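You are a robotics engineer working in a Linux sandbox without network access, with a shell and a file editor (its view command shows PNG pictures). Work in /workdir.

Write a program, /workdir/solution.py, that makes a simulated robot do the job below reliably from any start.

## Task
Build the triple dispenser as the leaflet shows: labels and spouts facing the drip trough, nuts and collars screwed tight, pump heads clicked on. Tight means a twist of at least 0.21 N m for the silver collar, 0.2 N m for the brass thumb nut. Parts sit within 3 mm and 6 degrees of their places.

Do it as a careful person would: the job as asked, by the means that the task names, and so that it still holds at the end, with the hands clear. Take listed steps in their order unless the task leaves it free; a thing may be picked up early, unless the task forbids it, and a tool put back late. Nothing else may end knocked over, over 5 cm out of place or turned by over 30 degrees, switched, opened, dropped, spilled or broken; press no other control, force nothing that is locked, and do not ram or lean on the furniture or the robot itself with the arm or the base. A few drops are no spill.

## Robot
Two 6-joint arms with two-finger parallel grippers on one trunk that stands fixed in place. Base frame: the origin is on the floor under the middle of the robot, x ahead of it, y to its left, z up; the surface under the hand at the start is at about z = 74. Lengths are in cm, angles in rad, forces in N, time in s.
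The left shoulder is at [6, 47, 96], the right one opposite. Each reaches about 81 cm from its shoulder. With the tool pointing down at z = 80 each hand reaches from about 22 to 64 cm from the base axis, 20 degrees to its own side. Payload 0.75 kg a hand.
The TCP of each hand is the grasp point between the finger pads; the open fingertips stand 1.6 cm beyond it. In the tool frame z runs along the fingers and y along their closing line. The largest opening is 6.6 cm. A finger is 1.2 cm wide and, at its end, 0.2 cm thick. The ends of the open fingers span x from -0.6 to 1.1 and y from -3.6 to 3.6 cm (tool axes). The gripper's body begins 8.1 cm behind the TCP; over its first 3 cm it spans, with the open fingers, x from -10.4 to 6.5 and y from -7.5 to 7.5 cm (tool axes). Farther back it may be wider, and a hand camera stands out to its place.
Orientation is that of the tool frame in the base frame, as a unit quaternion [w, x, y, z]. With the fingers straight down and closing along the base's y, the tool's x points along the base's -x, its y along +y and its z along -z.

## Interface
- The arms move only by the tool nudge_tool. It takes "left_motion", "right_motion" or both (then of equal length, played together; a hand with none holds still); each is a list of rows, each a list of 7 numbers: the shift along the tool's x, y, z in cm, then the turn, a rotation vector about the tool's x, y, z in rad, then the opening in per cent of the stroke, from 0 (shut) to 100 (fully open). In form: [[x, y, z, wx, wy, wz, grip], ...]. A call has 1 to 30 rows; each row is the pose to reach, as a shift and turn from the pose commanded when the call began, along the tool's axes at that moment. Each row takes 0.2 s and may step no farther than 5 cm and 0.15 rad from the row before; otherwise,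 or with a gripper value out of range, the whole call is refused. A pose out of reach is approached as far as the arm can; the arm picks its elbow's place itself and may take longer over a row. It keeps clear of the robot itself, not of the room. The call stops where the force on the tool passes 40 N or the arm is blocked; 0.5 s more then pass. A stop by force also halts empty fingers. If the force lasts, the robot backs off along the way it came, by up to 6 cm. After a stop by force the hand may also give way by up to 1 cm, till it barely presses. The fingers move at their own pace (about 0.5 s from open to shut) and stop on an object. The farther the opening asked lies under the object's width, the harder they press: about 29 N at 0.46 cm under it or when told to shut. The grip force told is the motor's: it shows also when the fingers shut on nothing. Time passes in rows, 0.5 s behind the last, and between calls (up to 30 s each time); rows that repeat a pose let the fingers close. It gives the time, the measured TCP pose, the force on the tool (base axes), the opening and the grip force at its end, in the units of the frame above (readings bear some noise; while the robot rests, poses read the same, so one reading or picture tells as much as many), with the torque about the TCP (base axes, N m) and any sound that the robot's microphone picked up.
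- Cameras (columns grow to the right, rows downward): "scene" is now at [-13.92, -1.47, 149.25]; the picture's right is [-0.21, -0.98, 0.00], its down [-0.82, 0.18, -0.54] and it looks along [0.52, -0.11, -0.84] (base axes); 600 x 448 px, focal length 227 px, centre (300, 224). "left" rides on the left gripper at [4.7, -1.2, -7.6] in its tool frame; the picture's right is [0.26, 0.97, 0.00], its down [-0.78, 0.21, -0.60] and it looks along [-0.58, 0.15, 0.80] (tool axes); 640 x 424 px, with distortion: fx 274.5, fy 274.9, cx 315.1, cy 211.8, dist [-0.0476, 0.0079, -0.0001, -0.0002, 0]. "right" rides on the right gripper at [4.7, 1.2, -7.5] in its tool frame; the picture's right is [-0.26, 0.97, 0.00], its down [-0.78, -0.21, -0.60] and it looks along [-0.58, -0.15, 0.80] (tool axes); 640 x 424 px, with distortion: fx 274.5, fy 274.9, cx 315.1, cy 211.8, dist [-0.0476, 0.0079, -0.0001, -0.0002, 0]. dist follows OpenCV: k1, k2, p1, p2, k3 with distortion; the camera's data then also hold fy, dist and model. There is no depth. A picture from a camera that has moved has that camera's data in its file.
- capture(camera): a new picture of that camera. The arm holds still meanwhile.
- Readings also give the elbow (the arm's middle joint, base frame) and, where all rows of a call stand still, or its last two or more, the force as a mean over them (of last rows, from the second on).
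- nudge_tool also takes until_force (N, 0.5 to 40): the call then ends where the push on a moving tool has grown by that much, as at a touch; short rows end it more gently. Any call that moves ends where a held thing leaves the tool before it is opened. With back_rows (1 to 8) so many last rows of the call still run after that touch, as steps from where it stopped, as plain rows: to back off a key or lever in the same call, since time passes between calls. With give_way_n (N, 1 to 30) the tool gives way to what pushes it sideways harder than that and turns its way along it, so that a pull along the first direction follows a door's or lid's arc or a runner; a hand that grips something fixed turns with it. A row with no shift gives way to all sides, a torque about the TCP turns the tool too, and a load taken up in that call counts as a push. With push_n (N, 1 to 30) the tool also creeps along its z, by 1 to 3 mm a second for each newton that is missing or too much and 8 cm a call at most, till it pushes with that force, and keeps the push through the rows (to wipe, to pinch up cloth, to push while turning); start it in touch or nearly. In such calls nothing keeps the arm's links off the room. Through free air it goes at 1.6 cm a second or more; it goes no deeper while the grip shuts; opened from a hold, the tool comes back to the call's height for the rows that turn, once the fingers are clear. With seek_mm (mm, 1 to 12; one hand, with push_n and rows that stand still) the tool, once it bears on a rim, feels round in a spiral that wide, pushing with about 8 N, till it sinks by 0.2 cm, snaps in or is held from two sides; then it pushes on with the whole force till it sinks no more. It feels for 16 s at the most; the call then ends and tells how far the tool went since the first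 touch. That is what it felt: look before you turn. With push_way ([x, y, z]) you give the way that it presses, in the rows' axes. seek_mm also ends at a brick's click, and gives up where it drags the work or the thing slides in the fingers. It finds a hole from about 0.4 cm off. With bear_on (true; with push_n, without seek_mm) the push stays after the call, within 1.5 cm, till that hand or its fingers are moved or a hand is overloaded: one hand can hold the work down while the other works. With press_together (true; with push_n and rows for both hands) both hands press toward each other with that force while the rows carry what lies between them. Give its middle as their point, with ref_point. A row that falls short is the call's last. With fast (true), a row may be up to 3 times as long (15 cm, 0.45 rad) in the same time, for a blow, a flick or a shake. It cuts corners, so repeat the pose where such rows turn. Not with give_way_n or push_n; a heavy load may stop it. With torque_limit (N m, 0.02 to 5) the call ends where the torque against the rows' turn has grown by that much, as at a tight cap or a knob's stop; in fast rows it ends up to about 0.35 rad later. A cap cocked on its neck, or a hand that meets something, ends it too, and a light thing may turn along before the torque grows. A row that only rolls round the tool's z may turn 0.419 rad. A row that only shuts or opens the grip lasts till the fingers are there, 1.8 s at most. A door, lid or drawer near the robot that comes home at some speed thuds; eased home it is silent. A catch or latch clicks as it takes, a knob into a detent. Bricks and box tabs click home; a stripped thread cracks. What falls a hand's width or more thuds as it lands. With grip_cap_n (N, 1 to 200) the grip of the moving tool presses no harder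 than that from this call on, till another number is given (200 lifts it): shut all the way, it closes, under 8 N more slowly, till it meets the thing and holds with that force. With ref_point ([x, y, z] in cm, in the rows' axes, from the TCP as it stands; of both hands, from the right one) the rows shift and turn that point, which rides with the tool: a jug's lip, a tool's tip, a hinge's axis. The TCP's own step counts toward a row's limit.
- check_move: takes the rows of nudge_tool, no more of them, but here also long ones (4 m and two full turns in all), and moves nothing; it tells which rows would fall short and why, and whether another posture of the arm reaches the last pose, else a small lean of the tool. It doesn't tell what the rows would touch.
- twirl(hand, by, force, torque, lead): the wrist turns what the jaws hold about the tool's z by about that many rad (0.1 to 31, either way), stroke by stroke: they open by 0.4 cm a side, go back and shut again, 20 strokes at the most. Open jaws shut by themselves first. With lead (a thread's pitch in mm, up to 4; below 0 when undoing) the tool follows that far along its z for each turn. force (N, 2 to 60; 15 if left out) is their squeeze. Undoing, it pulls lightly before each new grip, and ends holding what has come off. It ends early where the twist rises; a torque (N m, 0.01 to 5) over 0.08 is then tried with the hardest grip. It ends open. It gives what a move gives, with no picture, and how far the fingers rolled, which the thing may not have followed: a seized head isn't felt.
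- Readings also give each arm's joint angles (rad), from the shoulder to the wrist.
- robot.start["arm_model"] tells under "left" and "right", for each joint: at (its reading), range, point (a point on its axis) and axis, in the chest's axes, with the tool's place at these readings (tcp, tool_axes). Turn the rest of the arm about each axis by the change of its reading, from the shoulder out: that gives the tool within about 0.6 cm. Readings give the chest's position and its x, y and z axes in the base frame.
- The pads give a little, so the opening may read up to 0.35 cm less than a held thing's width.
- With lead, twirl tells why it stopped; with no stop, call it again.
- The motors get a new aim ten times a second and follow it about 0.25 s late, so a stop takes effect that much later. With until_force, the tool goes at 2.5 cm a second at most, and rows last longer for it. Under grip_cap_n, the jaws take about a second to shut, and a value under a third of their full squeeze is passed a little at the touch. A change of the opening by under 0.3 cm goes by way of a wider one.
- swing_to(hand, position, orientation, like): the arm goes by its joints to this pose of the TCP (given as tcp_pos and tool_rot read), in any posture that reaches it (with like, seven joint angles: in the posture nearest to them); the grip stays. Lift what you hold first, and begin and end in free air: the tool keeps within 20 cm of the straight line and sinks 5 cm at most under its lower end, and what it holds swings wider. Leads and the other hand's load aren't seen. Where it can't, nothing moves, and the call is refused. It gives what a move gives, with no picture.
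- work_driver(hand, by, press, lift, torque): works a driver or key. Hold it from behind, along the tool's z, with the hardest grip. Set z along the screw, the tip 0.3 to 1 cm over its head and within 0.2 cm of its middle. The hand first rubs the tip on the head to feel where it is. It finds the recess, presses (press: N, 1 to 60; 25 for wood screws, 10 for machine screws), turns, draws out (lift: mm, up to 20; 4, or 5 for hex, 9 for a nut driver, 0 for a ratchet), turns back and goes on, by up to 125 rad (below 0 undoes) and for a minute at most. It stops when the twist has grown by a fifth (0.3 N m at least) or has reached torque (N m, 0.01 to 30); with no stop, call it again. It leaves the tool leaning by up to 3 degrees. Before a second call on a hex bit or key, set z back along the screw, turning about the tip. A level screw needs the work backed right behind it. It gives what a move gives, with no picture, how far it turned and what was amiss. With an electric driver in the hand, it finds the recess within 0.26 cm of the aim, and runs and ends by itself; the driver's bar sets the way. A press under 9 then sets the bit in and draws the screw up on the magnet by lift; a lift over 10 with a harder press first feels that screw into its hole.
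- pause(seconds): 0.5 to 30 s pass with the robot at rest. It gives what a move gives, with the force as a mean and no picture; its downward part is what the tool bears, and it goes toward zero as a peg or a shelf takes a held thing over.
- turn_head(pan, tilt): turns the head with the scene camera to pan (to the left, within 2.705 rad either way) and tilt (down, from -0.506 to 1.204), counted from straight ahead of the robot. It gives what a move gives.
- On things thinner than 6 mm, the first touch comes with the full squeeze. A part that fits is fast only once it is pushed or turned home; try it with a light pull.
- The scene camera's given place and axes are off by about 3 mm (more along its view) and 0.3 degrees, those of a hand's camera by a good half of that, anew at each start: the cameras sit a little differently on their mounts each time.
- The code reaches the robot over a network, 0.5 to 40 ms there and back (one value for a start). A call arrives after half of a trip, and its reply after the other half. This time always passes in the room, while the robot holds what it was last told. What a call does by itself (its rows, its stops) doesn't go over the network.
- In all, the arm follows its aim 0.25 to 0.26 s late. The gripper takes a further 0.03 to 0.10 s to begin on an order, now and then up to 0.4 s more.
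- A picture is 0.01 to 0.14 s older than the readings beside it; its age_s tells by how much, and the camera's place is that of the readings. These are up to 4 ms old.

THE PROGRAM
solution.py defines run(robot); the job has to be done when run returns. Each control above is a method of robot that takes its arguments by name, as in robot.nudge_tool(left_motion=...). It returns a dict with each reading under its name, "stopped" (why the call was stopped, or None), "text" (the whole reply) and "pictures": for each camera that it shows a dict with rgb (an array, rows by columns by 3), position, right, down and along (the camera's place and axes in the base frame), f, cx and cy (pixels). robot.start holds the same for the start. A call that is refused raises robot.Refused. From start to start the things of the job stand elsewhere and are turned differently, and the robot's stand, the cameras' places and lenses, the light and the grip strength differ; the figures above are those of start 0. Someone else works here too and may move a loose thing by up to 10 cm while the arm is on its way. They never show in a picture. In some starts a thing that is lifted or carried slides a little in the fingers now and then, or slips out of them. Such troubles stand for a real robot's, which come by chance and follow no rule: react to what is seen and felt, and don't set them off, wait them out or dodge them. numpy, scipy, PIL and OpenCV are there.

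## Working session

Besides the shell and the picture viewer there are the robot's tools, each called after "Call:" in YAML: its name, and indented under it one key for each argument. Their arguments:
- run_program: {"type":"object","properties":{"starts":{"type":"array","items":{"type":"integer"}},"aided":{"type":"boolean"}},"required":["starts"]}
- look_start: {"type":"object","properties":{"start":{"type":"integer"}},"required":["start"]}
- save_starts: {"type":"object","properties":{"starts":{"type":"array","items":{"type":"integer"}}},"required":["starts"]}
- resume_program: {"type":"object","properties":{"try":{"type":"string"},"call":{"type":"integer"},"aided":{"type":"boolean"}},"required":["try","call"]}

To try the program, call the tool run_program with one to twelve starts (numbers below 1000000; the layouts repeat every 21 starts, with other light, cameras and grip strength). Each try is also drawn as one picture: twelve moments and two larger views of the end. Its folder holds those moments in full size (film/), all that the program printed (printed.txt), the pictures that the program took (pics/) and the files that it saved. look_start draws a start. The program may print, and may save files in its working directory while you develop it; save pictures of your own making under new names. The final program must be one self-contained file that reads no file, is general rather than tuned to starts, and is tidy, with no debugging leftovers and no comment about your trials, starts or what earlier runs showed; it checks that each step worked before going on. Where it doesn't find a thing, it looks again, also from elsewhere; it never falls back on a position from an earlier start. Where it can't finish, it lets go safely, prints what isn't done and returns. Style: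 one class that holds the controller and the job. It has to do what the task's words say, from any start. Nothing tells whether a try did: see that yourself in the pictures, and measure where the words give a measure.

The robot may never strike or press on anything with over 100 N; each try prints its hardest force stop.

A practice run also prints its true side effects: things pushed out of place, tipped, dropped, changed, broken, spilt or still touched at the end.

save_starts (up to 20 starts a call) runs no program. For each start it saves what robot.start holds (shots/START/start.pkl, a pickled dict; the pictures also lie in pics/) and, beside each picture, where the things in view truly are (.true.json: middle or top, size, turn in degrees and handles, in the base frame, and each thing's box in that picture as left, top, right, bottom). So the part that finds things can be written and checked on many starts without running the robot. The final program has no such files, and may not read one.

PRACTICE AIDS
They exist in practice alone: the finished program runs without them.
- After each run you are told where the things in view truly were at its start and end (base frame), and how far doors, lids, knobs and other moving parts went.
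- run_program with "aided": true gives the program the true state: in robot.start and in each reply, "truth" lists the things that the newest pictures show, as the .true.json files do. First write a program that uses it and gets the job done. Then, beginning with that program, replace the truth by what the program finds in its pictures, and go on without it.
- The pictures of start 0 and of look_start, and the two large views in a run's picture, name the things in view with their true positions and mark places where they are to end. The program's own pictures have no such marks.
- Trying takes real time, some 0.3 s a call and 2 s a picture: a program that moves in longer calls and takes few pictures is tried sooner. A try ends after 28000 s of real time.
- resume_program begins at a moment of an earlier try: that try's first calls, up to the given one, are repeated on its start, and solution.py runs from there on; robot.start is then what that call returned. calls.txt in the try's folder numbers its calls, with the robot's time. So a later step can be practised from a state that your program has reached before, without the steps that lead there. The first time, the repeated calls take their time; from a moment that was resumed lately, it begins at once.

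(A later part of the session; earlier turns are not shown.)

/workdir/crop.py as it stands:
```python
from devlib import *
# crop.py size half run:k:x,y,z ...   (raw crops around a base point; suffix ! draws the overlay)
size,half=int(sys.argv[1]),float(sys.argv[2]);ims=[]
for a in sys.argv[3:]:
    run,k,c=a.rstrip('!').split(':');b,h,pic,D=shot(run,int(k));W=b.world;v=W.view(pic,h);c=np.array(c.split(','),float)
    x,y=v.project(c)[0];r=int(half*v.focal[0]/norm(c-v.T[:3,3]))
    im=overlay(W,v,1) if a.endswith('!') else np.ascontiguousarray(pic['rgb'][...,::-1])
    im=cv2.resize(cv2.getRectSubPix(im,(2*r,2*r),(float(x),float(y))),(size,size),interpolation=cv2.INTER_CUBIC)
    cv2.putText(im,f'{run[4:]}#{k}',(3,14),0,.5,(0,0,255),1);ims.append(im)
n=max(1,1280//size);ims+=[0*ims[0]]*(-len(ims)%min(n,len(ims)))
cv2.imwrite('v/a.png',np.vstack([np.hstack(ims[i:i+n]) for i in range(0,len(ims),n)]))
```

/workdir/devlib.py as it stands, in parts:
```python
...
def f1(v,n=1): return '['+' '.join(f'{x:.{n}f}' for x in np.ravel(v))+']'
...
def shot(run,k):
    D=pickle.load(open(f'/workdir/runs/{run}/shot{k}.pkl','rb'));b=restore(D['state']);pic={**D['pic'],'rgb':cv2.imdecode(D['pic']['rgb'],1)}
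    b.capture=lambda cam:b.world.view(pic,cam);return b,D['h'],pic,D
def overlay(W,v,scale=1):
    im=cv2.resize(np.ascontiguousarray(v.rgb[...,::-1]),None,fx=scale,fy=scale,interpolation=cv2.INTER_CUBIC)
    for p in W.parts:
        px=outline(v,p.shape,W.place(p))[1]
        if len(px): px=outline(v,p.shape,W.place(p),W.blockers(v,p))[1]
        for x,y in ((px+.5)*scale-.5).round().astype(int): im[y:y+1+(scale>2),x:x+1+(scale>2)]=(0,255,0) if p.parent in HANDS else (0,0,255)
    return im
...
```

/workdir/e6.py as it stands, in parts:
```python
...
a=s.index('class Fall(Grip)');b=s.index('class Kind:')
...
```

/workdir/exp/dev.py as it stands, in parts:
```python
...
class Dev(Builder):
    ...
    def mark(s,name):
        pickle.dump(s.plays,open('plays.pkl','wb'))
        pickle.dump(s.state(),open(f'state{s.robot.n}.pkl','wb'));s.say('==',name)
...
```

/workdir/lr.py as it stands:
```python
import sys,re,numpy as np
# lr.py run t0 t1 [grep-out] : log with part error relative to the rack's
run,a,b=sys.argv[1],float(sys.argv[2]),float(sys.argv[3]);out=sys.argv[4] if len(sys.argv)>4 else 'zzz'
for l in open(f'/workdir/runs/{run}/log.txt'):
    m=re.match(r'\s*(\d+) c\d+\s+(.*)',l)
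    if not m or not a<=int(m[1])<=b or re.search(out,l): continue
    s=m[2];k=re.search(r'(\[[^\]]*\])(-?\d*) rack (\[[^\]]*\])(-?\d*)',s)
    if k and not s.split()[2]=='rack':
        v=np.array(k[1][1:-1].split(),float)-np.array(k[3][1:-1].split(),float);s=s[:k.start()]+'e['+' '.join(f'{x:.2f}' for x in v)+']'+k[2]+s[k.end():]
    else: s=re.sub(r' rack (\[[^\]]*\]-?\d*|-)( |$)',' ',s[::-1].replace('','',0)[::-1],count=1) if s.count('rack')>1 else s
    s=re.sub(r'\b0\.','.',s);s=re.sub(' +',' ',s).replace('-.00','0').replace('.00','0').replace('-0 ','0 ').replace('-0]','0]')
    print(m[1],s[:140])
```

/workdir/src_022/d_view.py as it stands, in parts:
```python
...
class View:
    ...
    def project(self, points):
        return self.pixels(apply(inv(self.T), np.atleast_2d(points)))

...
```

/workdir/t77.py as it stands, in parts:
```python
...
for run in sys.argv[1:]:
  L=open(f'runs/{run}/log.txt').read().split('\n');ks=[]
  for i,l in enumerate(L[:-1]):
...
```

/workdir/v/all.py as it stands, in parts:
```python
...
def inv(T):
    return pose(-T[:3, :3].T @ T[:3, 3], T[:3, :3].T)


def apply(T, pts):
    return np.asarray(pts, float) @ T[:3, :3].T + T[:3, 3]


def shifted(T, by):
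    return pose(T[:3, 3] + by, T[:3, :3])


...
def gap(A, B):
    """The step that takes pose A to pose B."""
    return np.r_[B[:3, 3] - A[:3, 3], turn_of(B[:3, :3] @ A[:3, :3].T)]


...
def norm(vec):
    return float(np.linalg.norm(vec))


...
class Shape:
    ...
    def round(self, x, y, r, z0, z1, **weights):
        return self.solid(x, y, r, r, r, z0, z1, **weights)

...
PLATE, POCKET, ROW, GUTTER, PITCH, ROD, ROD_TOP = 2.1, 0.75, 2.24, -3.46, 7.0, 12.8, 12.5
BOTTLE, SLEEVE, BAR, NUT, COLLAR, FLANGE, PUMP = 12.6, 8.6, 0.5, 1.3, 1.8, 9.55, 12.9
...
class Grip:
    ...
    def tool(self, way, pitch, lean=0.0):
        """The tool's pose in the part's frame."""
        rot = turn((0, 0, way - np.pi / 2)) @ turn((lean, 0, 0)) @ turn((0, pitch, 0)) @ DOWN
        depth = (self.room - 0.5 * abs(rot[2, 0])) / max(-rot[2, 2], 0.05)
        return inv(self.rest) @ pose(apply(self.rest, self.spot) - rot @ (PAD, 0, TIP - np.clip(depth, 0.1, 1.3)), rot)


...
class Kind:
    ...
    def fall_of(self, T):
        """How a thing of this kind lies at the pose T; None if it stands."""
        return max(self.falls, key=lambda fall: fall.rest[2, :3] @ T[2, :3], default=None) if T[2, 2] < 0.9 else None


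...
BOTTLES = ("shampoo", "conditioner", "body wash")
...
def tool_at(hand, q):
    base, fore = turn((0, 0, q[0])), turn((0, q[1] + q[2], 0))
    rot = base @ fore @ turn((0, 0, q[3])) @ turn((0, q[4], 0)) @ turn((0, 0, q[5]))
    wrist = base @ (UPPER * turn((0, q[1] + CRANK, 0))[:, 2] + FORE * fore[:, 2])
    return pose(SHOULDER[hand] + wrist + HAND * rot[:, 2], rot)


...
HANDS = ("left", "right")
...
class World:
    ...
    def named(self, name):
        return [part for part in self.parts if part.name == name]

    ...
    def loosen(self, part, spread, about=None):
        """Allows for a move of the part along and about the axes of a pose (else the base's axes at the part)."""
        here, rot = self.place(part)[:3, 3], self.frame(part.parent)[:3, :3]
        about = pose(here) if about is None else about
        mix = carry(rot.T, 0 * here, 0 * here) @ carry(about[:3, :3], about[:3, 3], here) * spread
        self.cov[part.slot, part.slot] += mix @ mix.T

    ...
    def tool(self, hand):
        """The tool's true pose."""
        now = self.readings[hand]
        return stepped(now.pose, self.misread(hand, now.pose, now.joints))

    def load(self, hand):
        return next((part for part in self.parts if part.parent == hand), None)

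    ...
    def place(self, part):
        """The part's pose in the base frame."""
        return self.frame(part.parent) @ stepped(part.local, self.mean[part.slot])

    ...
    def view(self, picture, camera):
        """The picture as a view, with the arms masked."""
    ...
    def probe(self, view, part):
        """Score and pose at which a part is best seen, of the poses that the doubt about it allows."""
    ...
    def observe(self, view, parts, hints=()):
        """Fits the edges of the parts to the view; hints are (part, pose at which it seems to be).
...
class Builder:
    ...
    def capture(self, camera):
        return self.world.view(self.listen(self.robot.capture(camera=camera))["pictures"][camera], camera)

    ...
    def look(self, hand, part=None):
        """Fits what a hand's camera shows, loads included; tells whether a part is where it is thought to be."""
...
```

```bash
cd /workdir; grep -n "== fit" runs/023_start35/log.txt | head -6; python3 lr.py 023_start35 200 640 '^\s*\d+ c\d+\s+!' | cut -c1-110 | head -100
```

```text
47:  183 c111 == fit trough
167:  673 c389 == fit trough
270: 1116 c632 == fit trough
340: 1393 c797 == fit grid
357: 1442 c830 == fit body wash
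375: 1515 c875 == fit conditioner
211 aim [0 0 0] .0
211 #31 r trough e[.07 .25 -.14]-1 [-.17 -.29 3.31][-.4 -.7 .5]
211 #32 l trough e[.08 .27 -.11]-1 [-.16 -.26 3.24][-.7 -.7 .4]
214 #33 r trough e[.06 .25 -.20]0 [.01 .01 2.04][.1 -.3 -.2]
214 #34 l trough e[.06 .38 -.21]0 [.01 .04 2.03][.1 -.3 -.1]
217 lower 1.60 [.12 -.07 1.78][-.4 -.1 .4] F [-1 4 1]
224 lower -.05 [.17 -.14 .45][-.4 -.1 .2] F [-2 3 0] TOUCH [-1 6 6]
229 lower -.05 [.17 -.37 .63][-.5 -.3 .2] F [-3 5 -1] TOUCH [-5 10 7]
236 lower -.05 [.10 -.22 .41][-.6 -.2 -.1] F [1 -3 0] TOUCH [-1 1 7]
236 peck False
249 wiggle .25 .4 [.11 -.17 .35][-.4 -.0 -.2]
251 lower -.05 [.11 -.19 .33][-.4 -.2 -.1] F [2 -3 0] TOUCH [-2 2 5]
252 aim [0 0 0] .0
252 #35 r trough e[.03 -.04 .56]-1 [.08 -.18 3.31][-3.7 -.3 -.3]
252 #36 l trough e[-.04 -.09 .59]-1 [.01 -.33 3.44][-3.7 .1 -.4]
258 #37 r trough e[-.15 -.13 .26]0 [-.09 -.07 20][-.2 .2 -.0]
258 #38 l trough e[-.09 -.09 .25]0 [-.04 -.03 1.99][-.1 .3 -.0]
261 lower 1.60 [.17 -.01 1.66][-.3 -.4 -.2] F [-2 5 2]
279 wiggle .2 .9 [.04 -.01 .72][-.2 -.4 -.0]
282 lower -.05 [.01 -.18 .66][-.2 -.1 -.2] F [-1 0 -1] TOUCH [-3 6 5]
290 lower -.05 [.11 .20 .55][.3 .0 .1] F [2 -3 3] TOUCH [-10 21 11]
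300 lower -.05 [.27 -.75 1.59][-1.8 -.6 -.2] F [0 0 0] TOUCH [-4 10 15]
300 peck False
313 wiggle .4 .4 [.02 -.07 1.50][-.2 .2 -.4]
315 lower -.05 [.08 -.55 .69][-1.1 -.8 -.0] F [0 -1 3]
319 lower -.40 [-.08 -.59 .57][-1.2 -.0 .1] F [2 -6 -1] TOUCH [-1 1 14]
321 aim [0 0 0] .7
321 #39 r trough e[-.08 .01 .21]0 [-.02 -.03 3.06][1.3 -.5 -.6]
321 #40 l trough e[-.06 .02 .10]0 [0 -.02 3.05][1.3 -.5 -.6]
328 #41 r trough e[-.03 .03 .01]-1 [.03 .09 2.06][.4 -.4 .1]
328 #42 l trough e[-.01 .02 -.01]-1 [.05 .07 2.04][.2 -.4 .1]
332 #43 l trough e[-.05 0 0]-1 [.01 -.04 1.84][-.2 -.4 .0]
334 lower 1.60 [-.11 .03 1.82][-.2 .5 -.0] F [-1 2 1]
342 lower -.05 [.13 -.55 1.44][-.8 -.5 .2] F [-1 2 0] TOUCH [-4 10 13]
355 wiggle .25 .4 [-.22 -.13 1.38][-.1 .5 -.1]
358 lower -.05 [-.06 -.16 1.28][-.3 .1 -.1] F [0 0 0] TOUCH [-3 8 18]
360 aim [0 0 0] -.7
360 #44 r trough e[-.05 .04 .03]0 [-.20 0 3.08][.2 .7 .9]
360 #45 l trough e[-.05 .03 .04]0 [-.19 0 3.08][.2 .8 .9]
367 #46 r trough e[-.06 .05 -.05]-1 [-.10 .11 1.79][.2 .3 -.1]
367 #47 l trough e[-.23 .17 -.08]-1 [-.07 .12 1.76][.1 .3 -.1]
371 #48 l trough e[0 .04 -.08]-1 [-.05 0 1.96][-.2 .4 .2]
372 lower 1.60 [.10 -.22 1.87][-.6 -.2 -.2] F [0 0 0]
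386 wiggle .2 .9 [-.04 .02 1.07][-.2 .4 .7]
389 lower -.05 [.04 -.04 .38][-.1 -.2 .1] F [0 -1 0] TOUCH [-5 10 6]
397 lower -.05 [.19 .32 .36][.3 -.0 .5] F [0 -1 2] TOUCH [-8 18 10]
405 lower -.05 [-.01 -.31 .41][-1.1 -.0 -.2] F [3 -6 2] TOUCH [-4 6 5]
405 peck False
417 wiggle .4 .4 [-.12 -.18 .40][-.4 .2 .1]
420 lower -.05 [-.04 -.30 .41][-.5 -.2 -.3] F [0 0 -1] TOUCH [-3 7 6]
421 aim [.12 0 0] .0
421 #49 r trough e[.03 .02 .31]-1 [-.11 .28 2.96][-1.9 -.5 -.4]
421 #50 l trough e[.04 0 .21]-1 [-.10 .27 2.95][-2.1 -.5 -.3]
429 #51 r trough e[-.08 .03 .05]-1 [-.11 .09 2.30][.4 .2 -.1]
429 #52 l trough e[-.04 .09 .01]-1 [-.08 .15 2.26][.5 .1 -.1]
436 #53 l trough e[.04 .12 .01]-1 [0 -.12 1.85][-.3 -.2 -.0]
439 lower 1.60 [.12 -.20 1.74][-.3 -.4 -.4] F [0 2 1]
447 lower -.05 [.02 -.27 .60][-.9 .0 -.3] F [-1 1 0] TOUCH [-4 8 7]
453 lower -.05 [.05 -.27 .62][-.4 -.3 .1] F [-2 3 0] TOUCH [0 0 6]
459 lower -.05 [-.08 -.18 .45][-.5 .0 -.0] F [0 -2 4]
462 lower -.40 [-.11 -.16 .35][-.5 -.1 -.0] F [1 -4 -2] TOUCH [-2 4 8]
462 peck False
473 wiggle .25 .4 [-.11 -.14 .38][-.3 .0 -.0]
475 lower -.05 [.11 -.21 .35][-.3 -.4 -.0] F [-1 1 2]
478 lower -.40 [.05 -.19 .34][-.5 .0 -.2] F [-2 2 -2] TOUCH [0 1 10]
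479 aim [-.12 0 0] .0
479 #54 r trough e[-.03 -.01 .32]-1 [-.08 .01 2.97][-2.0 -.1 -.2]
479 #55 l trough e[-.02 -.01 .23]-1 [-.07 .01 2.98][-2.0 -.0 -.2]
484 #56 r trough e[.01 .06 -.01]-1 [-.05 -.02 2.13][-.3 .1 .1]
484 #57 l trough e[.02 .11 -.04]0 [-.03 .03 2.10][-.2 .0 .1]
486 lower 1.60 [.18 -.06 1.79][-.3 -.5 .1] F [-2 4 2]
502 wiggle .2 .9 [-.06 0 .71][-.2 .1 .1]
504 lower -.05 [.12 -.08 .37][-.1 -.3 -.1] F [-4 9 3]
507 lower -.40 [.11 -.11 .37][-.4 -.4 .2] F [3 -5 0] TOUCH [-3 8 10]
515 lower -.05 [.15 .24 .34][.2 -.1 .1] F [1 -2 1] TOUCH [-7 14 9]
524 lower -.05 [-.12 -.29 .37][-.8 .0 -.2] F [-3 4 4]
527 lower -.40 [-.15 -.26 .36][-.4 -.2 -.4] F [2 -3 -2] TOUCH [-4 6 11]
527 peck False
539 wiggle .4 .4 [-.13 -.15 .47][-.5 .1 -.2]
540 lower -.05 [-.06 -.25 .36][-.4 -.5 -.1] F [-3 8 4]
543 lower -.40 [-.17 -.19 .34][-.4 .3 -.2] F [1 -3 -1] TOUCH [-3 6 10]
544 aim [0 .12 0] .0
544 #58 r trough e[-.02 .01 .31]-1 [-.29 .23 3.25][-1.9 .1 .4]
544 #59 l trough e[0 0 .20]-1 [-.27 .23 3.24][-2.0 .0 .4]
552 #60 r trough e[0 -.05 0]-1 [-.06 .08 2.44][.0 .1 -.1]
552 #61 l trough e[.02 .02 -.03]-1 [-.05 .15 2.41][.2 -.0 .0]
556 #62 l trough e[.01 -.01 -.12]-1 [.04 .03 1.82][-.3 -.2 .1]
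558 lower 1.60 [.02 -.09 1.72][-.2 .0 .1] F [-3 6 1]
562 lower -.05 [-.11 .12 .40][.3 .2 .0] F [-2 4 -1] TOUCH [-4 12 9]
570 lower -.05 [.09 .18 .87][1.2 .2 .2] F [-6 11 0] TOUCH [1 -2 4]
574 NEW nudge_tool left hand out of reach, approached as far as the arm can: row 1 (row 1: joint 2 at its end 
578 lower 2.71 [.19 -.50 2.15][-1.1 -.9 -.1] F [-1 2 2]
582 lower .80 [.79 -.74 1.29][-1.5 -1.8 -.5] F [-2 7 2] TOUCH [-4 8 13]
587 lower -.05 [.81 -.80 1.25][-1.8 -1.8 -.5] F [-4 9 6] TOUCH [-6 13 20]
587 peck False
598 wiggle .25 .4 [.12 -.90 1.26][-1.2 -.9 .0]
604 lower -.05 [.52 -1.39 1.78][-2.8 -2.4 -.6] F [4 -10 -2] TOUCH [0 -1 3]
604 aim [0 -.12 0] .0
604 #63 r trough e[.11 -.06 .52]0 [1.19 -1.53 5.06][-3.2 -4.6 -.5]
604 #64 l trough e[.18 .07 .54]0 [1.16 -1.51 5.08][-3.0 -4.6 -.3]
```

```bash
cd /workdir; python3 lr.py 023_start35 1330 1395 '^\s*\d+ c\d+\s+!' | cut -c1-110; grep "grasp trough" runs/02[0-3]*/log.txt runs/01[89]*/log.txt| cut -c6-100 | awk '{print $1,$6,$7,$8,$9}' | tr '\n' ';' | sed 's/.log.txt://g'; rm -f v/a.png; python3 crop.py 330 13 023_start35:48:34.5,-8,76 023_start35:49:34.5,-8,76 023_start35:50:34.5,-8,76 | tail -3
```

```text
1338 lower -.05 [.04 -.16 .69][-.5 -.5 .2] F [-3 2 4]
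1341 lower -.40 [.03 -.19 .66][-.9 .4 .3] F [3 -7 -2] TOUCH [-5 8 7]
1341 peck False
1352 wiggle .4 .4 [-.12 -.14 .94][-.4 .6 .4]
1354 lower -.05 [-.01 -.20 .63][-.4 -.4 -.0] F [-4 6 4]
1357 lower -.40 [0 -.22 .64][-.9 .4 .4] F [3 -9 -1] TOUCH [-1 1 9]
1358 aim [.12 0 0] .0
1358 #119 r trough e[-.11 0 .09]-1 [.25 .48 2.72][-.2 .6 .8]
1358 #120 l trough e[-.11 0 .01]-1 [.25 .48 2.74][-.2 .7 .8]
1365 #121 r trough e[-.03 .02 -.03]-1 [-.07 .01 2.30][.1 .1 .1]
1365 #122 l trough e[-.10 .15 -.07]-1 [-.04 .05 2.27][.1 .0 .1]
1368 lower 1.60 [-.07 -.38 1.59][-1.1 .0 -.7] F [0 1 1]
1374 lower -.05 [.09 -.76 .74][-1.3 -.3 -.1] F [-2 4 -1] TOUCH [-4 8 5]
1378 lower -.05 [.07 -.74 .66][-1.4 -.8 -.1] F [2 -4 1] TOUCH [0 1 8]
1384 lower -.05 [.01 -.21 .21][-.8 -.0 -.3] F [-2 1 4]
1387 lower -.40 [.10 -.43 .10][-.8 -.4 .1] F [-1 2 -1] TOUCH [-4 6 6]
1387 peck True
1389 lower -.35 [.10 -.10 .10][-.1 -.1 -.0] F [-2 4 1] TOUCH [-5 11 12]
1393 #123 l trough e[.01 .04 -.05]-1
1393 == fit grid
1393 grasp grid right 0 0 .0 [45.0 -40.5 74.0]
020_start6 left 0 0 0.0;021_start14 left 0 0 0.0;021_start3 right 0 0 0.0;021_start3 left 28 5 3.0;021_start3 left 0 3 0.0;021_start3 left 0 0 0.0;023_start34 left 0 0 0.0;023_start34 left 14 0 0.7;023_start35 left 0 0 0.0;023_start35 left 7 0 0.3;023_start36 left 0 0 0.0;023_start36 left 7 2 0.8;023_start37 left 7 0 0.3;023_start37 left 7 0 0.3;023_start38 left 0 0 0.0;023_start38 left 0 2 0.5;023_start39 left 0 0 0.0;023_start39 left 14 0 0.7;023_start40 left 7 0 0.3;023_start40 left 7 0 0.3;023_start43 left 0 0 0.0;023_start43 left 14 0 0.7;023_start47 right 0 0 0.0;023_start47 right 0 0 0.0;023_start49 right 0 0 0.0;023_start49 right 0 0 0.0;018_start21 right 7 0 0.3;018_start21 right 7 0 0.3;018_start23 left 0 0 0.0;018_start23 left 7 0 0.3;018_start24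 right 0 0 0.0;018_start24 right 0 0 0.0;018_start24 right 0 0 0.0;018_start25 left 0 0 0.0;018_start25 left 7 0 0.3;018_start26 right 0 0 0.0;018_start26 right 0 0 0.0;018_start27 left 0 0 0.0;018_start27 left 7 0 0.3;018_start28 right 0 0 0.0;018_start28 right 0 0 0.0;018_start29 right 0 0 0.0;018_start29 right 0 0 0.0;018_start30 left 0 0 0.0;018_start30 left 7 1 0.8;018_start30 left 14 2 1.2;018_start30 left 14 2 1.2;018_start30 left 14 2 1.2;018_start30 left 14 2 1.2;018_start30 left 14 2 1.2;018_start31 right 0 0 0.0;018_start31 right 0 0 0.0;019_start32 left 0 0 0.0;019_start32 left 14 1 1.2;019_start33 right 0 0 0.0;019_start33 right 0 0 0.0;
```

View /workdir/v/a.png

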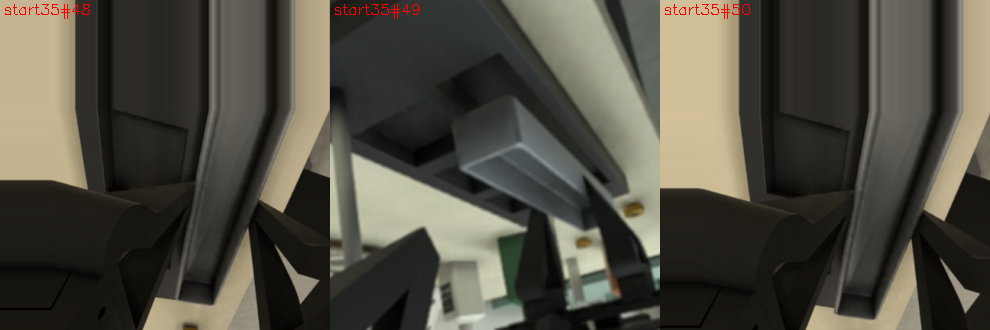

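```bash
cd /workdir; for r in runs/023_* runs/019_* runs/018_*; do awk -v r=$r '/== fit trough/{on=1} /== fit grid/{on=0} on&&/grasp trough/{h=$5" "$6} on&&/ aim /{a++} on&&/peck/{p++} on&&/wiggle/{w++} END{print r,h,"aims",a,"pecks",p+0,"wig",w+0}' $r/log.txt; done
```

```text
runs/023_start34 left 14 aims 1 pecks 0 wig 1
runs/023_start35 left 7 aims 21 pecks 17 wig 30
runs/023_start36 left 7 aims 1 pecks 1 wig 1
runs/023_start37 left 7 aims 1 pecks 1 wig 0
runs/023_start38 left 0 aims 1 pecks 0 wig 0
runs/023_start39 left 14 aims 1 pecks 0 wig 0
runs/023_start40 left 7 aims 1 pecks 1 wig 0
runs/023_start43 left 14 aims 1 pecks 0 wig 0
runs/023_start47 right 0 aims 2 pecks 0 wig 2
runs/023_start49 right 0 aims 2 pecks 2 wig 3
runs/019_start32 left 14 aims 1 pecks 0 wig 0
runs/019_start33 right 0 aims 2 pecks 0 wig 2
runs/018_start21 right 7 aims  pecks 0 wig 2
runs/018_start22  aims  pecks 0 wig 0
runs/018_start23 left 7 aims  pecks 0 wig 12
runs/018_start24 right 0 aims  pecks 0 wig 3
runs/018_start25 left 7 aims  pecks 0 wig 0
runs/018_start26 right 0 aims  pecks 0 wig 2
runs/018_start27 left 7 aims  pecks 0 wig 0
runs/018_start28 right 0 aims  pecks 0 wig 1
runs/018_start29 right 0 aims  pecks 0 wig 0
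runs/018_start30 left 14 aims  pecks 0 wig 0
runs/018_start31 right 0 aims  pecks 0 wig 15
```

```bash
cd /workdir; cat > t78.py <<'EOF'
from devlib import *
import re,sys,collections
Z={'trough':POCKET,'grid':POCKET+.28,'sleeve':PLATE,'bar':PLATE+SLEEVE,**dict.fromkeys(BOTTLES,POCKET),'pump':POCKET+BOTTLE-FLANGE,'head':POCKET+14.95}
res=collections.defaultdict(list)
for run in sys.argv[1:]:
  L=open(f'runs/{run}/log.txt').read().split('\n');ks=[]
  for i,l in enumerate(L[:-1]):
    m=re.search(r'#(\d+) [lr] +(trough|grid|sleeve|bar|shampoo|conditioner|body wash|pump|head)',l)
    if m and re.search('== fit|== end|press',L[i+1]) and 'lower' in L[i-1]+L[i-2]: ks.append((int(m[1]),m[2]))
  for k,name in ks:
    b,h,pic,D=shot(run,k);W=b.world
    c=[p for p in W.named(name) if isinstance(p.parent,Part) and p.parent.name!='stand']
    if not c: continue
    part=min(c,key=lambda p:norm(W.place(p)[:2,3]-W.tool(h)[:2,3]))
    was=part.local.copy()
    W.loosen(part,(.1,.1,0.25,0.005,0.025,0.1*(name=='head')),W.place(part))
    v=b.capture(h);sc,T=W.probe(v,part)
    found=W.observe(v,W.parts,[(part,T)])
    g=gap(np.eye(4),inv(was)@part.local)
    res[name].append(f"{run[-2:]}:{g[2]:.2f}/{np.degrees(g[4]):.1f}/{sc:.1f}".replace('0.','.'))
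for n,r in res.items(): print(n,*r)
EOF
OMP_NUM_THREADS=1 python3 t78.py $(ls runs | grep '^023')
```

```text
trough 34:.06/-.7/.8 35:-.00/-.1/.8 36:-.07/.6/.8 37:-.04/.2/.9 38:-.08/.4/.8 39:-.05/.7/.8 40:-.10/.6/.8 43:.09/-.5/.8 47:-.08/.0/.8 49:-.08/-.3/.9
grid 34:-.05/-.5/.7 35:-.06/.2/.8 36:.01/.1/.7 37:-.04/.2/.8 38:-.02/.5/.7 39:-.08/-.6/.8 40:-.09/.1/.8 43:-.04/-.3/.7 47:.10/1.3/.7 49:.26/.3/.7
body wash 34:.06/-.6/.7 35:.12/-.0/.6 36:-.01/.3/.7 37:.00/-.7/.7 38:.10/.3/.7 39:.09/.5/.6 40:.09/-.4/.8 43:.02/.2/.7 47:.13/.1/.7 49:.02/-.2/.7
conditioner 34:.02/-.2/.6 35:.13/-.2/.7 36:.09/.2/.7 37:.09/-.1/.7 38:.06/-.1/.6 39:.12/.1/.8 40:.08/-.2/.6 43:.08/-.1/.7 47:.07/-.3/.6 49:.06/.1/.6
shampoo 34:.01/.1/.7 35:.07/.2/.7 36:.07/-.4/.8 37:-.01/-.2/.7 38:.03/.0/.8 39:.07/.0/.7 40:.05/-.0/.7 43:.04/.1/.7 47:.08/.0/.7 49:.09/-.1/.7
sleeve 34:.17/-.1/.7 34:.07/.2/.6 35:.26/-.0/.7 35:.07/1.0/.6 36:.21/-.3/.7 36:-.02/1.5/.7 37:.14/-.3/.8 37:.11/.4/.6 38:.27/-.2/.7 38:.13/-.1/.7 39:.16/.0/.7 39:.16/.1/.6 40:.22/-.1/.7 40:.26/-.0/.6 43:.16/-.0/.8 43:.16/-.1/.6 47:.21/.1/.7 47:.04/.7/.7 49:.15/-.0/.7 49:-.04/1.8/.6
bar 34:.28/-.7/.7 35:.34/.7/.6 37:.17/.4/.7 38:.29/.5/.7 39:.28/.5/.7 40:.28/-.5/.7 43:.23/.3/.8 47:.36/-.8/.7 49:.15/-.3/.7
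pump 34:.06/.1/.5 34:.02/-.1/.5 34:.08/.1/.5 35:.01/.2/.5 35:.13/-.1/.4 35:.04/.2/.5 37:.08/.1/.5 37:.13/-.0/.5 37:.01/-.4/.6 38:.05/.0/.6 38:.66/.7/.5 38:.09/.0/.6 39:.04/-.2/.6 39:-.02/-.3/.5 39:.10/-.0/.5 40:.06/-.2/.6 40:.10/.0/.5 40:.07/-.2/.6 43:.04/-.2/.6 43:.23/-.2/.4 43:.10/.0/.6 49:.00/-.3/.5 49:.02/-.3/.5 49:.06/-.2/.5
head 34:-.09/.5/.7 34:.11/1.2/.7 34:.02/.9/.7 35:.02/1.2/.7 35:-.08/1.1/.8 35:.18/1.2/.7 37:-.09/.8/.7 37:.05/2.1/.8 37:.08/2.6/.8 39:.02/1.4/.7 39:-.16/-.5/.7 39:.06/.0/.7 40:.01/1.6/.7 40:.15/1.0/.7 40:.26/-.6/.8 43:.05/1.2/.8 43:.01/.2/.7 43:.09/-.8/.7 49:-.06/-.7/.7 49:-.01/-.1/.8
```

```bash
cd /workdir; python3 lr.py 023_start35 1515 1700 '^\s*\d+ c\d+\s+!' | cut -c1-130 | head -50; grep -h "TROUBLE" runs/023*/log.txt | cut -c12- | sed 's/^[0-9 ]*//' | sort | uniq -c
```

```text
1515 #138 l body wash e[-.06 -.06 -.02]-2
1515 == fit conditioner
1523 #139 l NOT SEEN conditioner e[.51 -.19 -.07]-1
1523 TROUBLE the conditioner is not where it should be
1525 == seek conditioner
1531 found [60.5 19.7 74.0] [.85 -.39 -.03]-1
1531 == fit conditioner
1536 #142 l NOT SEEN conditioner e[.44 -.23 -.08]-1
1536 TROUBLE the conditioner is not where it should be
1539 == seek conditioner
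1544 found [60.6 19.7 74.0] [.85 -.39 -.04]-1
1544 == fit conditioner
1549 #145 l conditioner e[.50 -.22 -.09]-0
1552 #146 l conditioner e[.47 -.23 -.09]-1
1552 label conditioner [.0 .0 .0 -2.0] True
1552 grasp conditioner left 21 0 1.2 [60.6 19.7 74.0]
1559 #147 l NOT SEEN conditioner e[.47 -.23 -.09]-1
1559 TROUBLE the conditioner is not where it should be
1561 == seek conditioner
1566 #149 sightings 1.25@[60.6 19.6]t0 .29@[71.1 26.0]t0 .19@[55.7 9.8]t0
1566 found [60.5 19.7 74.0] [.84 -.36 0]-1
1566 == fit conditioner
1571 #150 l conditioner e[.46 -.22 -.04]-1
1574 #151 l NOT SEEN conditioner e[.45 -.23 -.03]-1
1574 TROUBLE the conditioner is not where it should be
1576 == seek conditioner
1582 found [60.5 19.8 74.0] [.82 -.35 .01]-0
1582 == fit conditioner
1588 #154 l conditioner e[.45 -.22 -.02]-1
1590 #155 l conditioner e[.44 -.23 -.02]-1
1590 label conditioner [.0 .0 .0 -2.0] True
1590 grasp conditioner left 21 0 1.2 [60.5 19.7 74.0]
1599 #156 l conditioner e[.57 -.31 -.02]-1
1602 #157 l conditioner e[.55 -.30 -.02]-1
1608 width 2.46 23.6
1610 in [.28 0 .55]
1615 aim [0 0 0] .0
1615 #158 r conditioner e[.13 -.30 .02]0 [.19 -.06 2.87][-1.2 .0 .7]
1615 #159 l conditioner e[.17 -.07 .13]0 [.24 .17 2.88][-.4 -.6 .2]
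1626 #160 r conditioner e[.04 -.05 -.02]-1 [.01 -.01 2.14][-.1 .1 -.0]
1626 #161 l conditioner e[.06 -.04 0]-1 [.02 0 2.16][-.2 .0 -.1]
1630 lower 1.60 [.15 .06 1.46][.2 -.2 .1] F [1 -2 1]
1636 lower -.05 [.02 -.07 .12][.0 -.1 -.5] F [0 0 3]
1638 lower -.35 [.10 -.39 .14][-.6 -.2 -.1] F [0 0 2] TOUCH [1 -3 8]
1642 #162 l conditioner e[.01 .01 -.01]-1
1642 == fit shampoo
1642 label shampoo [.0 .0 1.5 -2.7] True
1642 grasp shampoo left 7 0 .3 [37.1 34.0 74.0]
1648 #163 l shampoo e[.63 .16 -.06]-0
1650 #164 l shampoo e[.62 .16 -.05]-0
      3 TROUBLE the bar is not to be found
      2 TROUBLE the bar is not where it should be
      1 TROUBLE the bar slipped from the fingers
      4 TROUBLE the conditioner is not where it should be
      1 TROUBLE the conditioner slipped from the fingers
      5 TROUBLE the fallen head is out of reach
      1 TROUBLE the fingers do not get around the collar
      2 TROUBLE the fingers do not get around the nut
      2 TROUBLE the head slipped from the fingers
      3 TROUBLE the nut is not where it should be
      1 TROUBLE the pump is not where it should be
      6 TROUBLE the right arm has no free way
      1 TROUBLE the sleeve slipped from the fingers
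      2 TROUBLE the trough does not go in
      6 TROUBLE there is no way to move the head
```

```bash
cd /workdir; cat > t79.py <<'EOF'
from devlib import *
import sys
ims=[]
for run,k,name in (('023_start35',139,'conditioner'),('023_start35',147,'conditioner'),('023_start35',151,'conditioner'),('023_start35',150,'conditioner')):
    b,h,pic,D=shot(run,k);W=b.world;part=W.named(name)[0]
    g=b.look.__globals__;sl=g['slide'];ob=W.observe
    def s2(*a):
        r=sl(*a);print('slide',round(r[0],2),end=' ');return r
    def o2(*a):
        r=ob(*a);print('found',r.get(part));return r
    g['slide']=s2;W.observe=o2
    print(k,b.look(h,part));g['slide']=sl
    im=overlay(W,b.view,2);c=(b.view.project(apply(W.place(part),part.shape.middle)[None])[0]*2).astype(int)
    im=cv2.copyMakeBorder(im,200,200,200,200,0);ims.append(im[c[1]:c[1]+400,c[0]+50:c[0]+350])
cv2.imwrite('v/a.png',np.hstack(ims))
EOF
rm -f v/a.png; OMP_NUM_THREADS=1 python3 t79.py; sed -n '/^def match/,$p' src/d_view.py
```

```text
slide 0.37 found (np.float64(0.273956767425995), np.float64(208.5268622037376))
139 False
slide 0.25 found None
147 False
slide 0.35 found None
151 False
slide 0.51 found (np.float64(0.3809686932511114), np.float64(216.46551294235633))
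150 True
def match(view, edges, steps, pivot):
    """Tries every sum of one multiple of each (step, count) on an outline.

    Gives the edge contrast at the best of them, and that step about the pivot.
    """
    points, pixels, normals, weights = edges
    if weights.sum() < 4:
        return 0.0, np.zeros(6)
    some = np.searchsorted(np.cumsum(weights), (np.arange(96) + 0.5) / 96 * weights.sum())
    points, pixels, normals = points[some], pixels[some], normals[some]
    tries = np.stack(np.meshgrid(*(np.arange(-n, n + 1) for _, n in steps)), -1).reshape(-1, len(steps))
    moves = np.array([view.project(points + s[:3] + np.cross(s[3:], points - pivot)) - pixels for s, _ in steps], np.float32)
    col, row = (np.clip(tries.astype(np.float32) @ moves[..., k] + (pixels[:, k] + 0.5).astype(np.float32),
                        0, view.size[k] - 1).astype(np.int32) for k in (0, 1))
    bins = np.round(np.arctan2(normals[:, 1], normals[:, 0]) / np.pi * BINS).astype(np.int32) % BINS
    spots = row * view.size[0] + col
    contrast = view.ridges.ravel()[spots + bins * view.free.size].sum(1) / 255
    score = contrast / np.maximum(view.free.ravel()[spots].sum(1), 0.75 * len(some))
    best = (score * (1 - 0.04 * ((tries / [max(n, 1) for _, n in steps]) ** 2).sum(1))).argmax()
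    return float(score[best]), tries[best] @ np.array([s for s, _ in steps])


def slide(view, kind, T, span, twist, edges):
    """Score and pose of a thing with these edges that may have moved by span and turned by twist on its level."""
    cell = max(1.3 * norm(T[:3, 3] - view.T[:3, 3]) / view.focal[0], span / 18)
    size = kind.size if abs(T[2, 2]) < 0.9 else kind.length * (kind.alike > 0)
    turns = min(int(np.ceil(twist * size / cell)), 5)
    axes = np.eye(6)
    steps = [(axes[0] * cell, int(np.ceil(span / cell))), (axes[1] * cell, int(np.ceil(span / cell))),
             (axes[5] * twist / max(turns, 1), turns)]
    pivot = apply(T, kind.shape.middle)
    score, step = match(view, edges, steps, pivot)
    return score, stepped(T, step, pivot)
```

View /workdir/v/a.png

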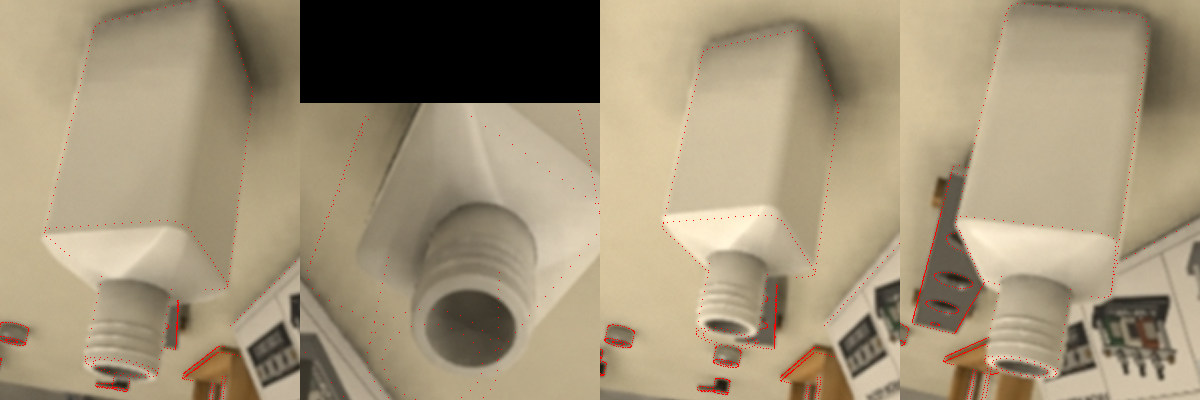

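```bash
cd /workdir; cat > t79.py <<'EOF'
from devlib import *
import sys,re,collections
rng=np.random.default_rng(0);R=collections.defaultdict(list)
for run in sys.argv[2:]:
  L=open(f'runs/{run}/log.txt').read().split('\n')
  for i,l in enumerate(L):
    m=re.search(r'#(\d+) [lr] +(?:NOT SEEN )?('+sys.argv[1]+')',l)
    if not m: continue
    k,name=int(m[1]),m[2]
    for mode in (0,1):
        b,h,pic,D=shot(run,k);W=b.world;part=W.named(name)[0]
        if part.parent in HANDS or W.load(h) or part.kind.fall_of(W.place(part)): break
        if mode:
            if part.parent is not None: break
            a=rng.uniform(0,6.28);part.local=shifted(part.local,rng.uniform(2.5,7)*np.array([np.cos(a),np.sin(a),0]))
        g=b.look.__globals__;sl=g['slide'];ob=W.observe;out={}
        def s2(*a):
            r=sl(*a);out['s']=r[0];return (1,r[1])
        def o2(*a):
            r=ob(*a);out['f']=r.get(part,(0,))[0];return r
        g['slide']=s2;W.observe=o2
        b.look(h,part);g['slide']=sl
        R[mode].append((round(out['s'],2),round(float(out['f']),2),run[-2:]+':'+str(k)))
print('there',len(R[0]),sorted(R[0])[:14]);print('by found',sorted(R[0],key=lambda r:r[1])[:10]);print('moved',len(R[1]),sorted(R[1])[::-1][:14])
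EOF
OMP_NUM_THREADS=1 python3 t79.py conditioner $(ls runs | grep '^02[13]')
```

```text
there 43 [(0.25, 0.05, '35:147'), (0.35, 0.16, '35:151'), (0.37, 0.27, '35:139'), (0.46, 0.31, '35:146'), (0.48, 0.34, '35:145'), (0.48, 0.35, '35:155'), (0.49, 0.29, '35:142'), (0.51, 0.38, '35:150'), (0.51, 0.51, '35:156'), (0.52, 0.47, '35:157'), (0.53, 0.38, '35:154'), (0.53, 0.51, '39:61'), (0.54, 0.55, '43:67'), (0.56, 0.65, '34:52')]
by found [(0.25, 0.05, '35:147'), (0.35, 0.16, '35:151'), (0.37, 0.27, '35:139'), (0.49, 0.29, '35:142'), (0.46, 0.31, '35:146'), (0.48, 0.34, '35:145'), (0.48, 0.35, '35:155'), (0.51, 0.38, '35:150'), (0.53, 0.38, '35:154'), (0.52, 0.47, '35:157')]
moved 33 [(0.3, 0.21, '35:156'), (0.28, 0.08, '35:146'), (0.27, 0.08, '35:150'), (0.25, 0.08, '35:154'), (0.25, 0.05, '36:63'), (0.24, 0.05, '49:61'), (0.23, 0.08, '35:139'), (0.21, 0.05, '35:151'), (0.21, 0.04, '34:53'), (0.21, 0.03, '38:53'), (0.2, 0.06, '35:147'), (0.2, 0.06, '35:142'), (0.2, 0.02, '35:145'), (0.19, 0.07, '47:80')]
```

```bash
cd /workdir; for r in 023_start37 023_start38 023_start43 023_start39 023_start34 023_start40; do grep -H "TROUBLE" runs/$r/log.txt | grep -i "nut\|collar\|pump" | cut -c6-100; done; cat runs/023_start38/printed.txt | tail -1 | cut -c1-400
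```

```text
023_start37/log.txt: 1707 c1092 TROUBLE the fingers do not get around the collar
023_start38/log.txt:  700 c449 TROUBLE the nut is not where it should be
023_start38/log.txt:  725 c465 TROUBLE the fingers do not get around the nut
023_start43/log.txt:  872 c514 TROUBLE the nut is not where it should be
023_start43/log.txt:  928 c545 TROUBLE the fingers do not get around the nut
023_start43/log.txt: 1290 c759 TROUBLE the pump is not where it should be
023_start40/log.txt:  694 c429 TROUBLE the nut is not where it should be
>co >tr >co D t g >bo b c s >sl s s >ba b <the nut is not where it should be> seek:nut <the fingers do not get around the nut> ~ ~ ~ ~ ~ n n p p p c ~ c c <the head slipped from the fingers> seek:head right:head <the fallen head is out of reach> right:head <the fallen head is out of reach> right:head <the fallen head is out of reach> right:head <the fallen head is out of reach> right:head <the fal
```

```bash
cd /workdir; python3 lr.py 023_start38 685 1010 'xxx' | cut -c1-125 | sed 's/rack \[[^]]*\]-\?[0-9]*//' | head -70; python3 lr.py 023_start43 860 945 | cut -c1-125 | sed 's/rack \[[^]]*\]-\?[0-9]*//'; python3 lr.py 023_start37 1680 1712 | cut -c1-125
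```

```text
690 lower -.05 [.05 -.02 .07][-.2 -.3 .1] F [1 2 -1] TOUCH [0 -1 9]
692 lower -.35 [.14 .13 .06][.3 -.4 .2] F [0 -1 0] TOUCH [0 2 12]
696 #99 r bar e[.03 .03 -.03]0
696 == fit nut
696 grasp nut left 0 0 .0 [34.2 20.4 74.0]
700 #100 l NOT SEEN nut - 
700 TROUBLE the nut is not where it should be
703 == seek nut
711 #102 sightings 2.42@[33.6 11.8]t0
711 found [33.6 11.8 74.0] -
711 == fit nut
711 grasp nut right 35 0 2.8 [33.6 11.8 74.0]
717 #103 r nut - 
719 #104 r nut - 
725 TROUBLE the fingers do not get around the nut
726 == fit nut
726 grasp nut right 35 0 2.8 [33.6 11.8 74.0]
728 #105 r nut - 
731 #106 r nut - 
734 width 2.48 31.0
736 in [.19 0 1.07]
745 aim [0 0 0] .0
745 #107 l nut -  [.04 .07 2.66][.4 -.2 .0]
745 #108 r nut -  [-.17 .10 2.75][.6 1.0 -.0]
751 #109 l nut -  [-.01 .01 1.92][.4 -.3 .0]
751 #110 r nut -  [.01 .06 1.94][.4 -.3 .0]
754 lower 1.55 [-.09 .05 1.45][-.5 .1 -.0] F [-1 0 0] TOUCH [-3 -1 5]
755 ! unt=14.0 /4 r4 the force on the t F [-1 -1 -2] M0.06
756 lower .73 [-.12 -.04 1.36][-.9 .3 -.0] F [4 3 -6] TOUCH [-1 -1 -2]
764 wiggle .25 .4 [.01 .23 1.80][.3 -.7 .0]
766 lower .73 [.03 .20 1.50][.2 -.3 .0] F [-1 -1 3]
769 lower .38 [-.09 -.10 1.53][-.6 -.5 -.0] F [2 2 -3] TOUCH [-5 -2 9]
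770 aim [0 0 0] .0
770 #111 l nut -  [-.21 -.36 2.58][-.7 -.5 -.0]
770 #112 r nut -  [-.31 -.36 2.53][-.8 4.4 .1]
778 #113 l nut -  [-.01 .11 1.84][.2 -.5 .0]
778 #114 r nut -  [-.03 .12 1.88][-.0 -.6 .0]
783 #115 r nut -  [0 .01 1.95][-.5 -1.1 -.0]
785 lower 1.55 [-.08 .12 1.49][-.0 .1 -.0] F [0 1 1]
789 ! unt=14.0 /5 r5 the force on the t F [-1 -2 2] M0.08
790 lower .73 [-.05 .17 1.42][-.6 -.6 -.0] F [1 0 -2] TOUCH [-1 -2 2]
798 wiggle .4 .4 [.06 .41 1.55][.0 -.8 .0]
800 lower .73 [.09 .44 1.45][.3 -.9 .0] F [-1 0 3]
803 lower .38 [.15 .47 1.45][-.3 -1.4 .0] F [1 0 -2] TOUCH [-3 0 9]
803 aim [0 0 0] .0
803 #116 l nut -  [.07 .50 2.38][-.2 -1.9 .0]
803 #117 r nut -  [-.04 .45 2.48][-.5 .8 .0]
811 #118 l nut -  [.02 .01 1.93][-.1 -.8 .0]
811 #119 r nut -  [.01 .01 1.87][-.3 -.6 -.0]
814 lower 1.55 [-.03 .19 1.49][.1 -.0 .0] F [0 0 1]
821 ! unt=14.0 /7 r7 the force on the t F [-2 0 1] M00
822 lower .73 [.48 .71 1.63][1.4 -1.7 .0] F [0 1 0] TOUCH [-2 0 1]
829 wiggle .25 .4 [.26 .39 1.43][1.2 -.8 .0]
832 lower .73 [.61 .90 1.61][2.6 -1.9 .0] F [1 2 -1] TOUCH [-1 -1 7]
832 aim [0 0 0] .0
832 #120 l nut -  [1.07 .99 2.09][3.2 -1.4 .0]
832 #121 r nut -  [1.01 .98 2.20][2.8 .4 -.0]
842 #122 l nut -  [-.03 .08 1.99][-.2 -.9 .0]
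842 #123 r nut -  [-.03 .08 20][-.1 -1.0 .0]
848 #124 r nut -  [0 -.06 2.07][-.1 -1.6 .0]
851 lower 1.55 [-.08 0 1.35][-.2 .2 -.0] F [-2 -2 1]
857 ! unt=14.0 /5 r5 the force on the t F [0 -1 1] M0.09
858 lower .73 [.10 .14 1.26][-.6 -1.0 -.0] F [1 1 -2] TOUCH [0 -1 1]
866 wiggle .4 .4 [.16 .41 1.37][.2 -.8 .0]
869 lower .73 [.34 .50 1.48][.3 -1.7 .0] F [1 1 -2] TOUCH [-1 0 5]
869 aim [.12 0 0] .0
869 #125 l nut -  [.44 .71 2.34][-.2 .0 -.0]
869 #126 r nut -  [.40 .69 2.42][-.5 1.3 .0]
875 #127 l nut -  [.03 .01 20][-.7 -.2 -.0]
875 #128 r nut -  [.04 -.03 1.97][-.7 -.5 -.0]
861 lower -.35 [.08 .24 .14][.6 -.1 -.1] F [-2 -2 -2] TOUCH [-1 -2 11]
864 #115 r bar e[.04 -.07 -.01]-0
864 == fit nut
864 grasp nut left 0 0 .0 [54.9 24.3 74.0]
872 #116 l NOT SEEN nut - 
872 TROUBLE the nut is not where it should be
875 == seek nut
882 #118 sightings 1.99@[60.5 32.6]t0
882 found [60.6 32.6 74.0] -
882 == fit nut
882 grasp nut left 0 0 .0 [60.6 32.6 74.0]
890 #119 l nut - 
892 #120 l nut - 
895 width 2.4 20.7
896 in [.30 0 .75]
900 #121 l nut - 
906 lower -.25 -.09 F [-1 2 -2] TOUCH [-1 2 6]
910 down nut [32.7 12.0 74.0]
910 grasp nut right 21 0 1.2 [32.7 12.0 74.0]
918 #122 r nut - 
921 #123 r nut - 
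928 TROUBLE the fingers do not get around the nut
929 == fit nut
929 grasp nut right 21 0 1.2 [32.7 12.0 74.0]
931 #124 r nut - 
934 #125 r nut - 
936 width 2.51 20.8
938 in [.31 0 1.05]
1684 #245 r rack [-.42 .12 .03]0 h .89
1690 width 3.21 12.9
1694 ! tor=.18 /14 F [-1 0 1] M0.08
1694 rolled 5.49 sum 5.5 in [-.06 -.01 1.95] > [.12 0 1.69] w 3.21
1699 #246 r rack [-.41 .14 .03]0 h .47
1707 TROUBLE the fingers do not get around the collar
1709 == fit collar
1709 == screw collar
1710 #247 l rack [-.42 .11 .03]0 h .49
1710 #248 r None None rack [-.43 .10 .03]0 h .49
```

```bash
cd /workdir; cat > t80.py <<'EOF'
import glob,re,pickle,numpy as np
from devlib import *
for f in sorted(glob.glob('runs/0[12]*/log.txt')):
    L=open(f).read().split('\n')
    for i,l in enumerate(L):
        if 'TROUBLE' in l and 'slipped' in l:
            t=int(l.split()[0]);g=[x for x in L[:i] if ' grasp ' in x][-1];w=[x for x in L[:i] if 'width' in x][-1]
            found=[x for x in L[i:i+25] if 'found' in x or 'TROUBLE' in x][1:2]
            try:
                P=[p for p in pickle.load(open(f.replace('log.txt','plays.pkl'),'rb')) if abs(p['t']-t)<1 and p['load']]
                p=P[-1];pos=tool_at(p['h'],p['q'])[:3,3];fn=[x for x in p['fn'] if x not in('drive','follow','play','fit','persist')][-2:]
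            except Exception as e: pos=[0];fn=''
            print(f[5:16],l.split('the ')[1].split(' slip')[0],'dt',t-int(w.split()[0]),'from',g[g.index('['):],'at',f1(pos,0),*fn,'->',found and found[0][11:60])
EOF
python3 t80.py
```

```text
015_start12 grid dt 6 from [29.0 -30.5 74.0] at [0] ->  found [27.9 -35.3 74.0] [-0.11 0.09 -0.00]-1
017_start19 nut dt 3 from [31.4 8.2 74.0] at [0] ->   found [31.4 8.2 74.0] -
018_start21 sleeve dt 2 from [45.2 -5.7 74.0] at [0] ->   found [45.1 -5.8 74.0] [-0.06 -0.08 -0.00]
018_start23 nut dt 1 from [47.7 -3.4 74.0] at [0] ->   found [44.2 0.1 74.0] -
018_start30 trough dt 10 from [37.2 49.8 74.0] at [0] ->   found [45.3 55.4 74.0] [0.45 0.89 -0.00]1
023_start35 head dt 4 from [34.8 -46.6 74.0] at [0] ->    found [48.3 -55.8 76.0] -
023_start36 bar dt 13 from [61.9 3.5 75.3] at [0] -> TROUBLE the bar is not to be found
023_start38 head dt 5 from [43.0 -50.3 74.0] at [0] ->    found [39.2 -11.4 75.2] -
023_start47 conditioner dt 11 from [37.5 37.2 74.0] at [0] ->   found [35.7 34.7 76.7] [-1.71 6.04 2.66]-136
023_start47 sleeve dt 4 from [40.1 17.2 74.0] at [0] ->   found [55.7 15.2 75.1] -
```

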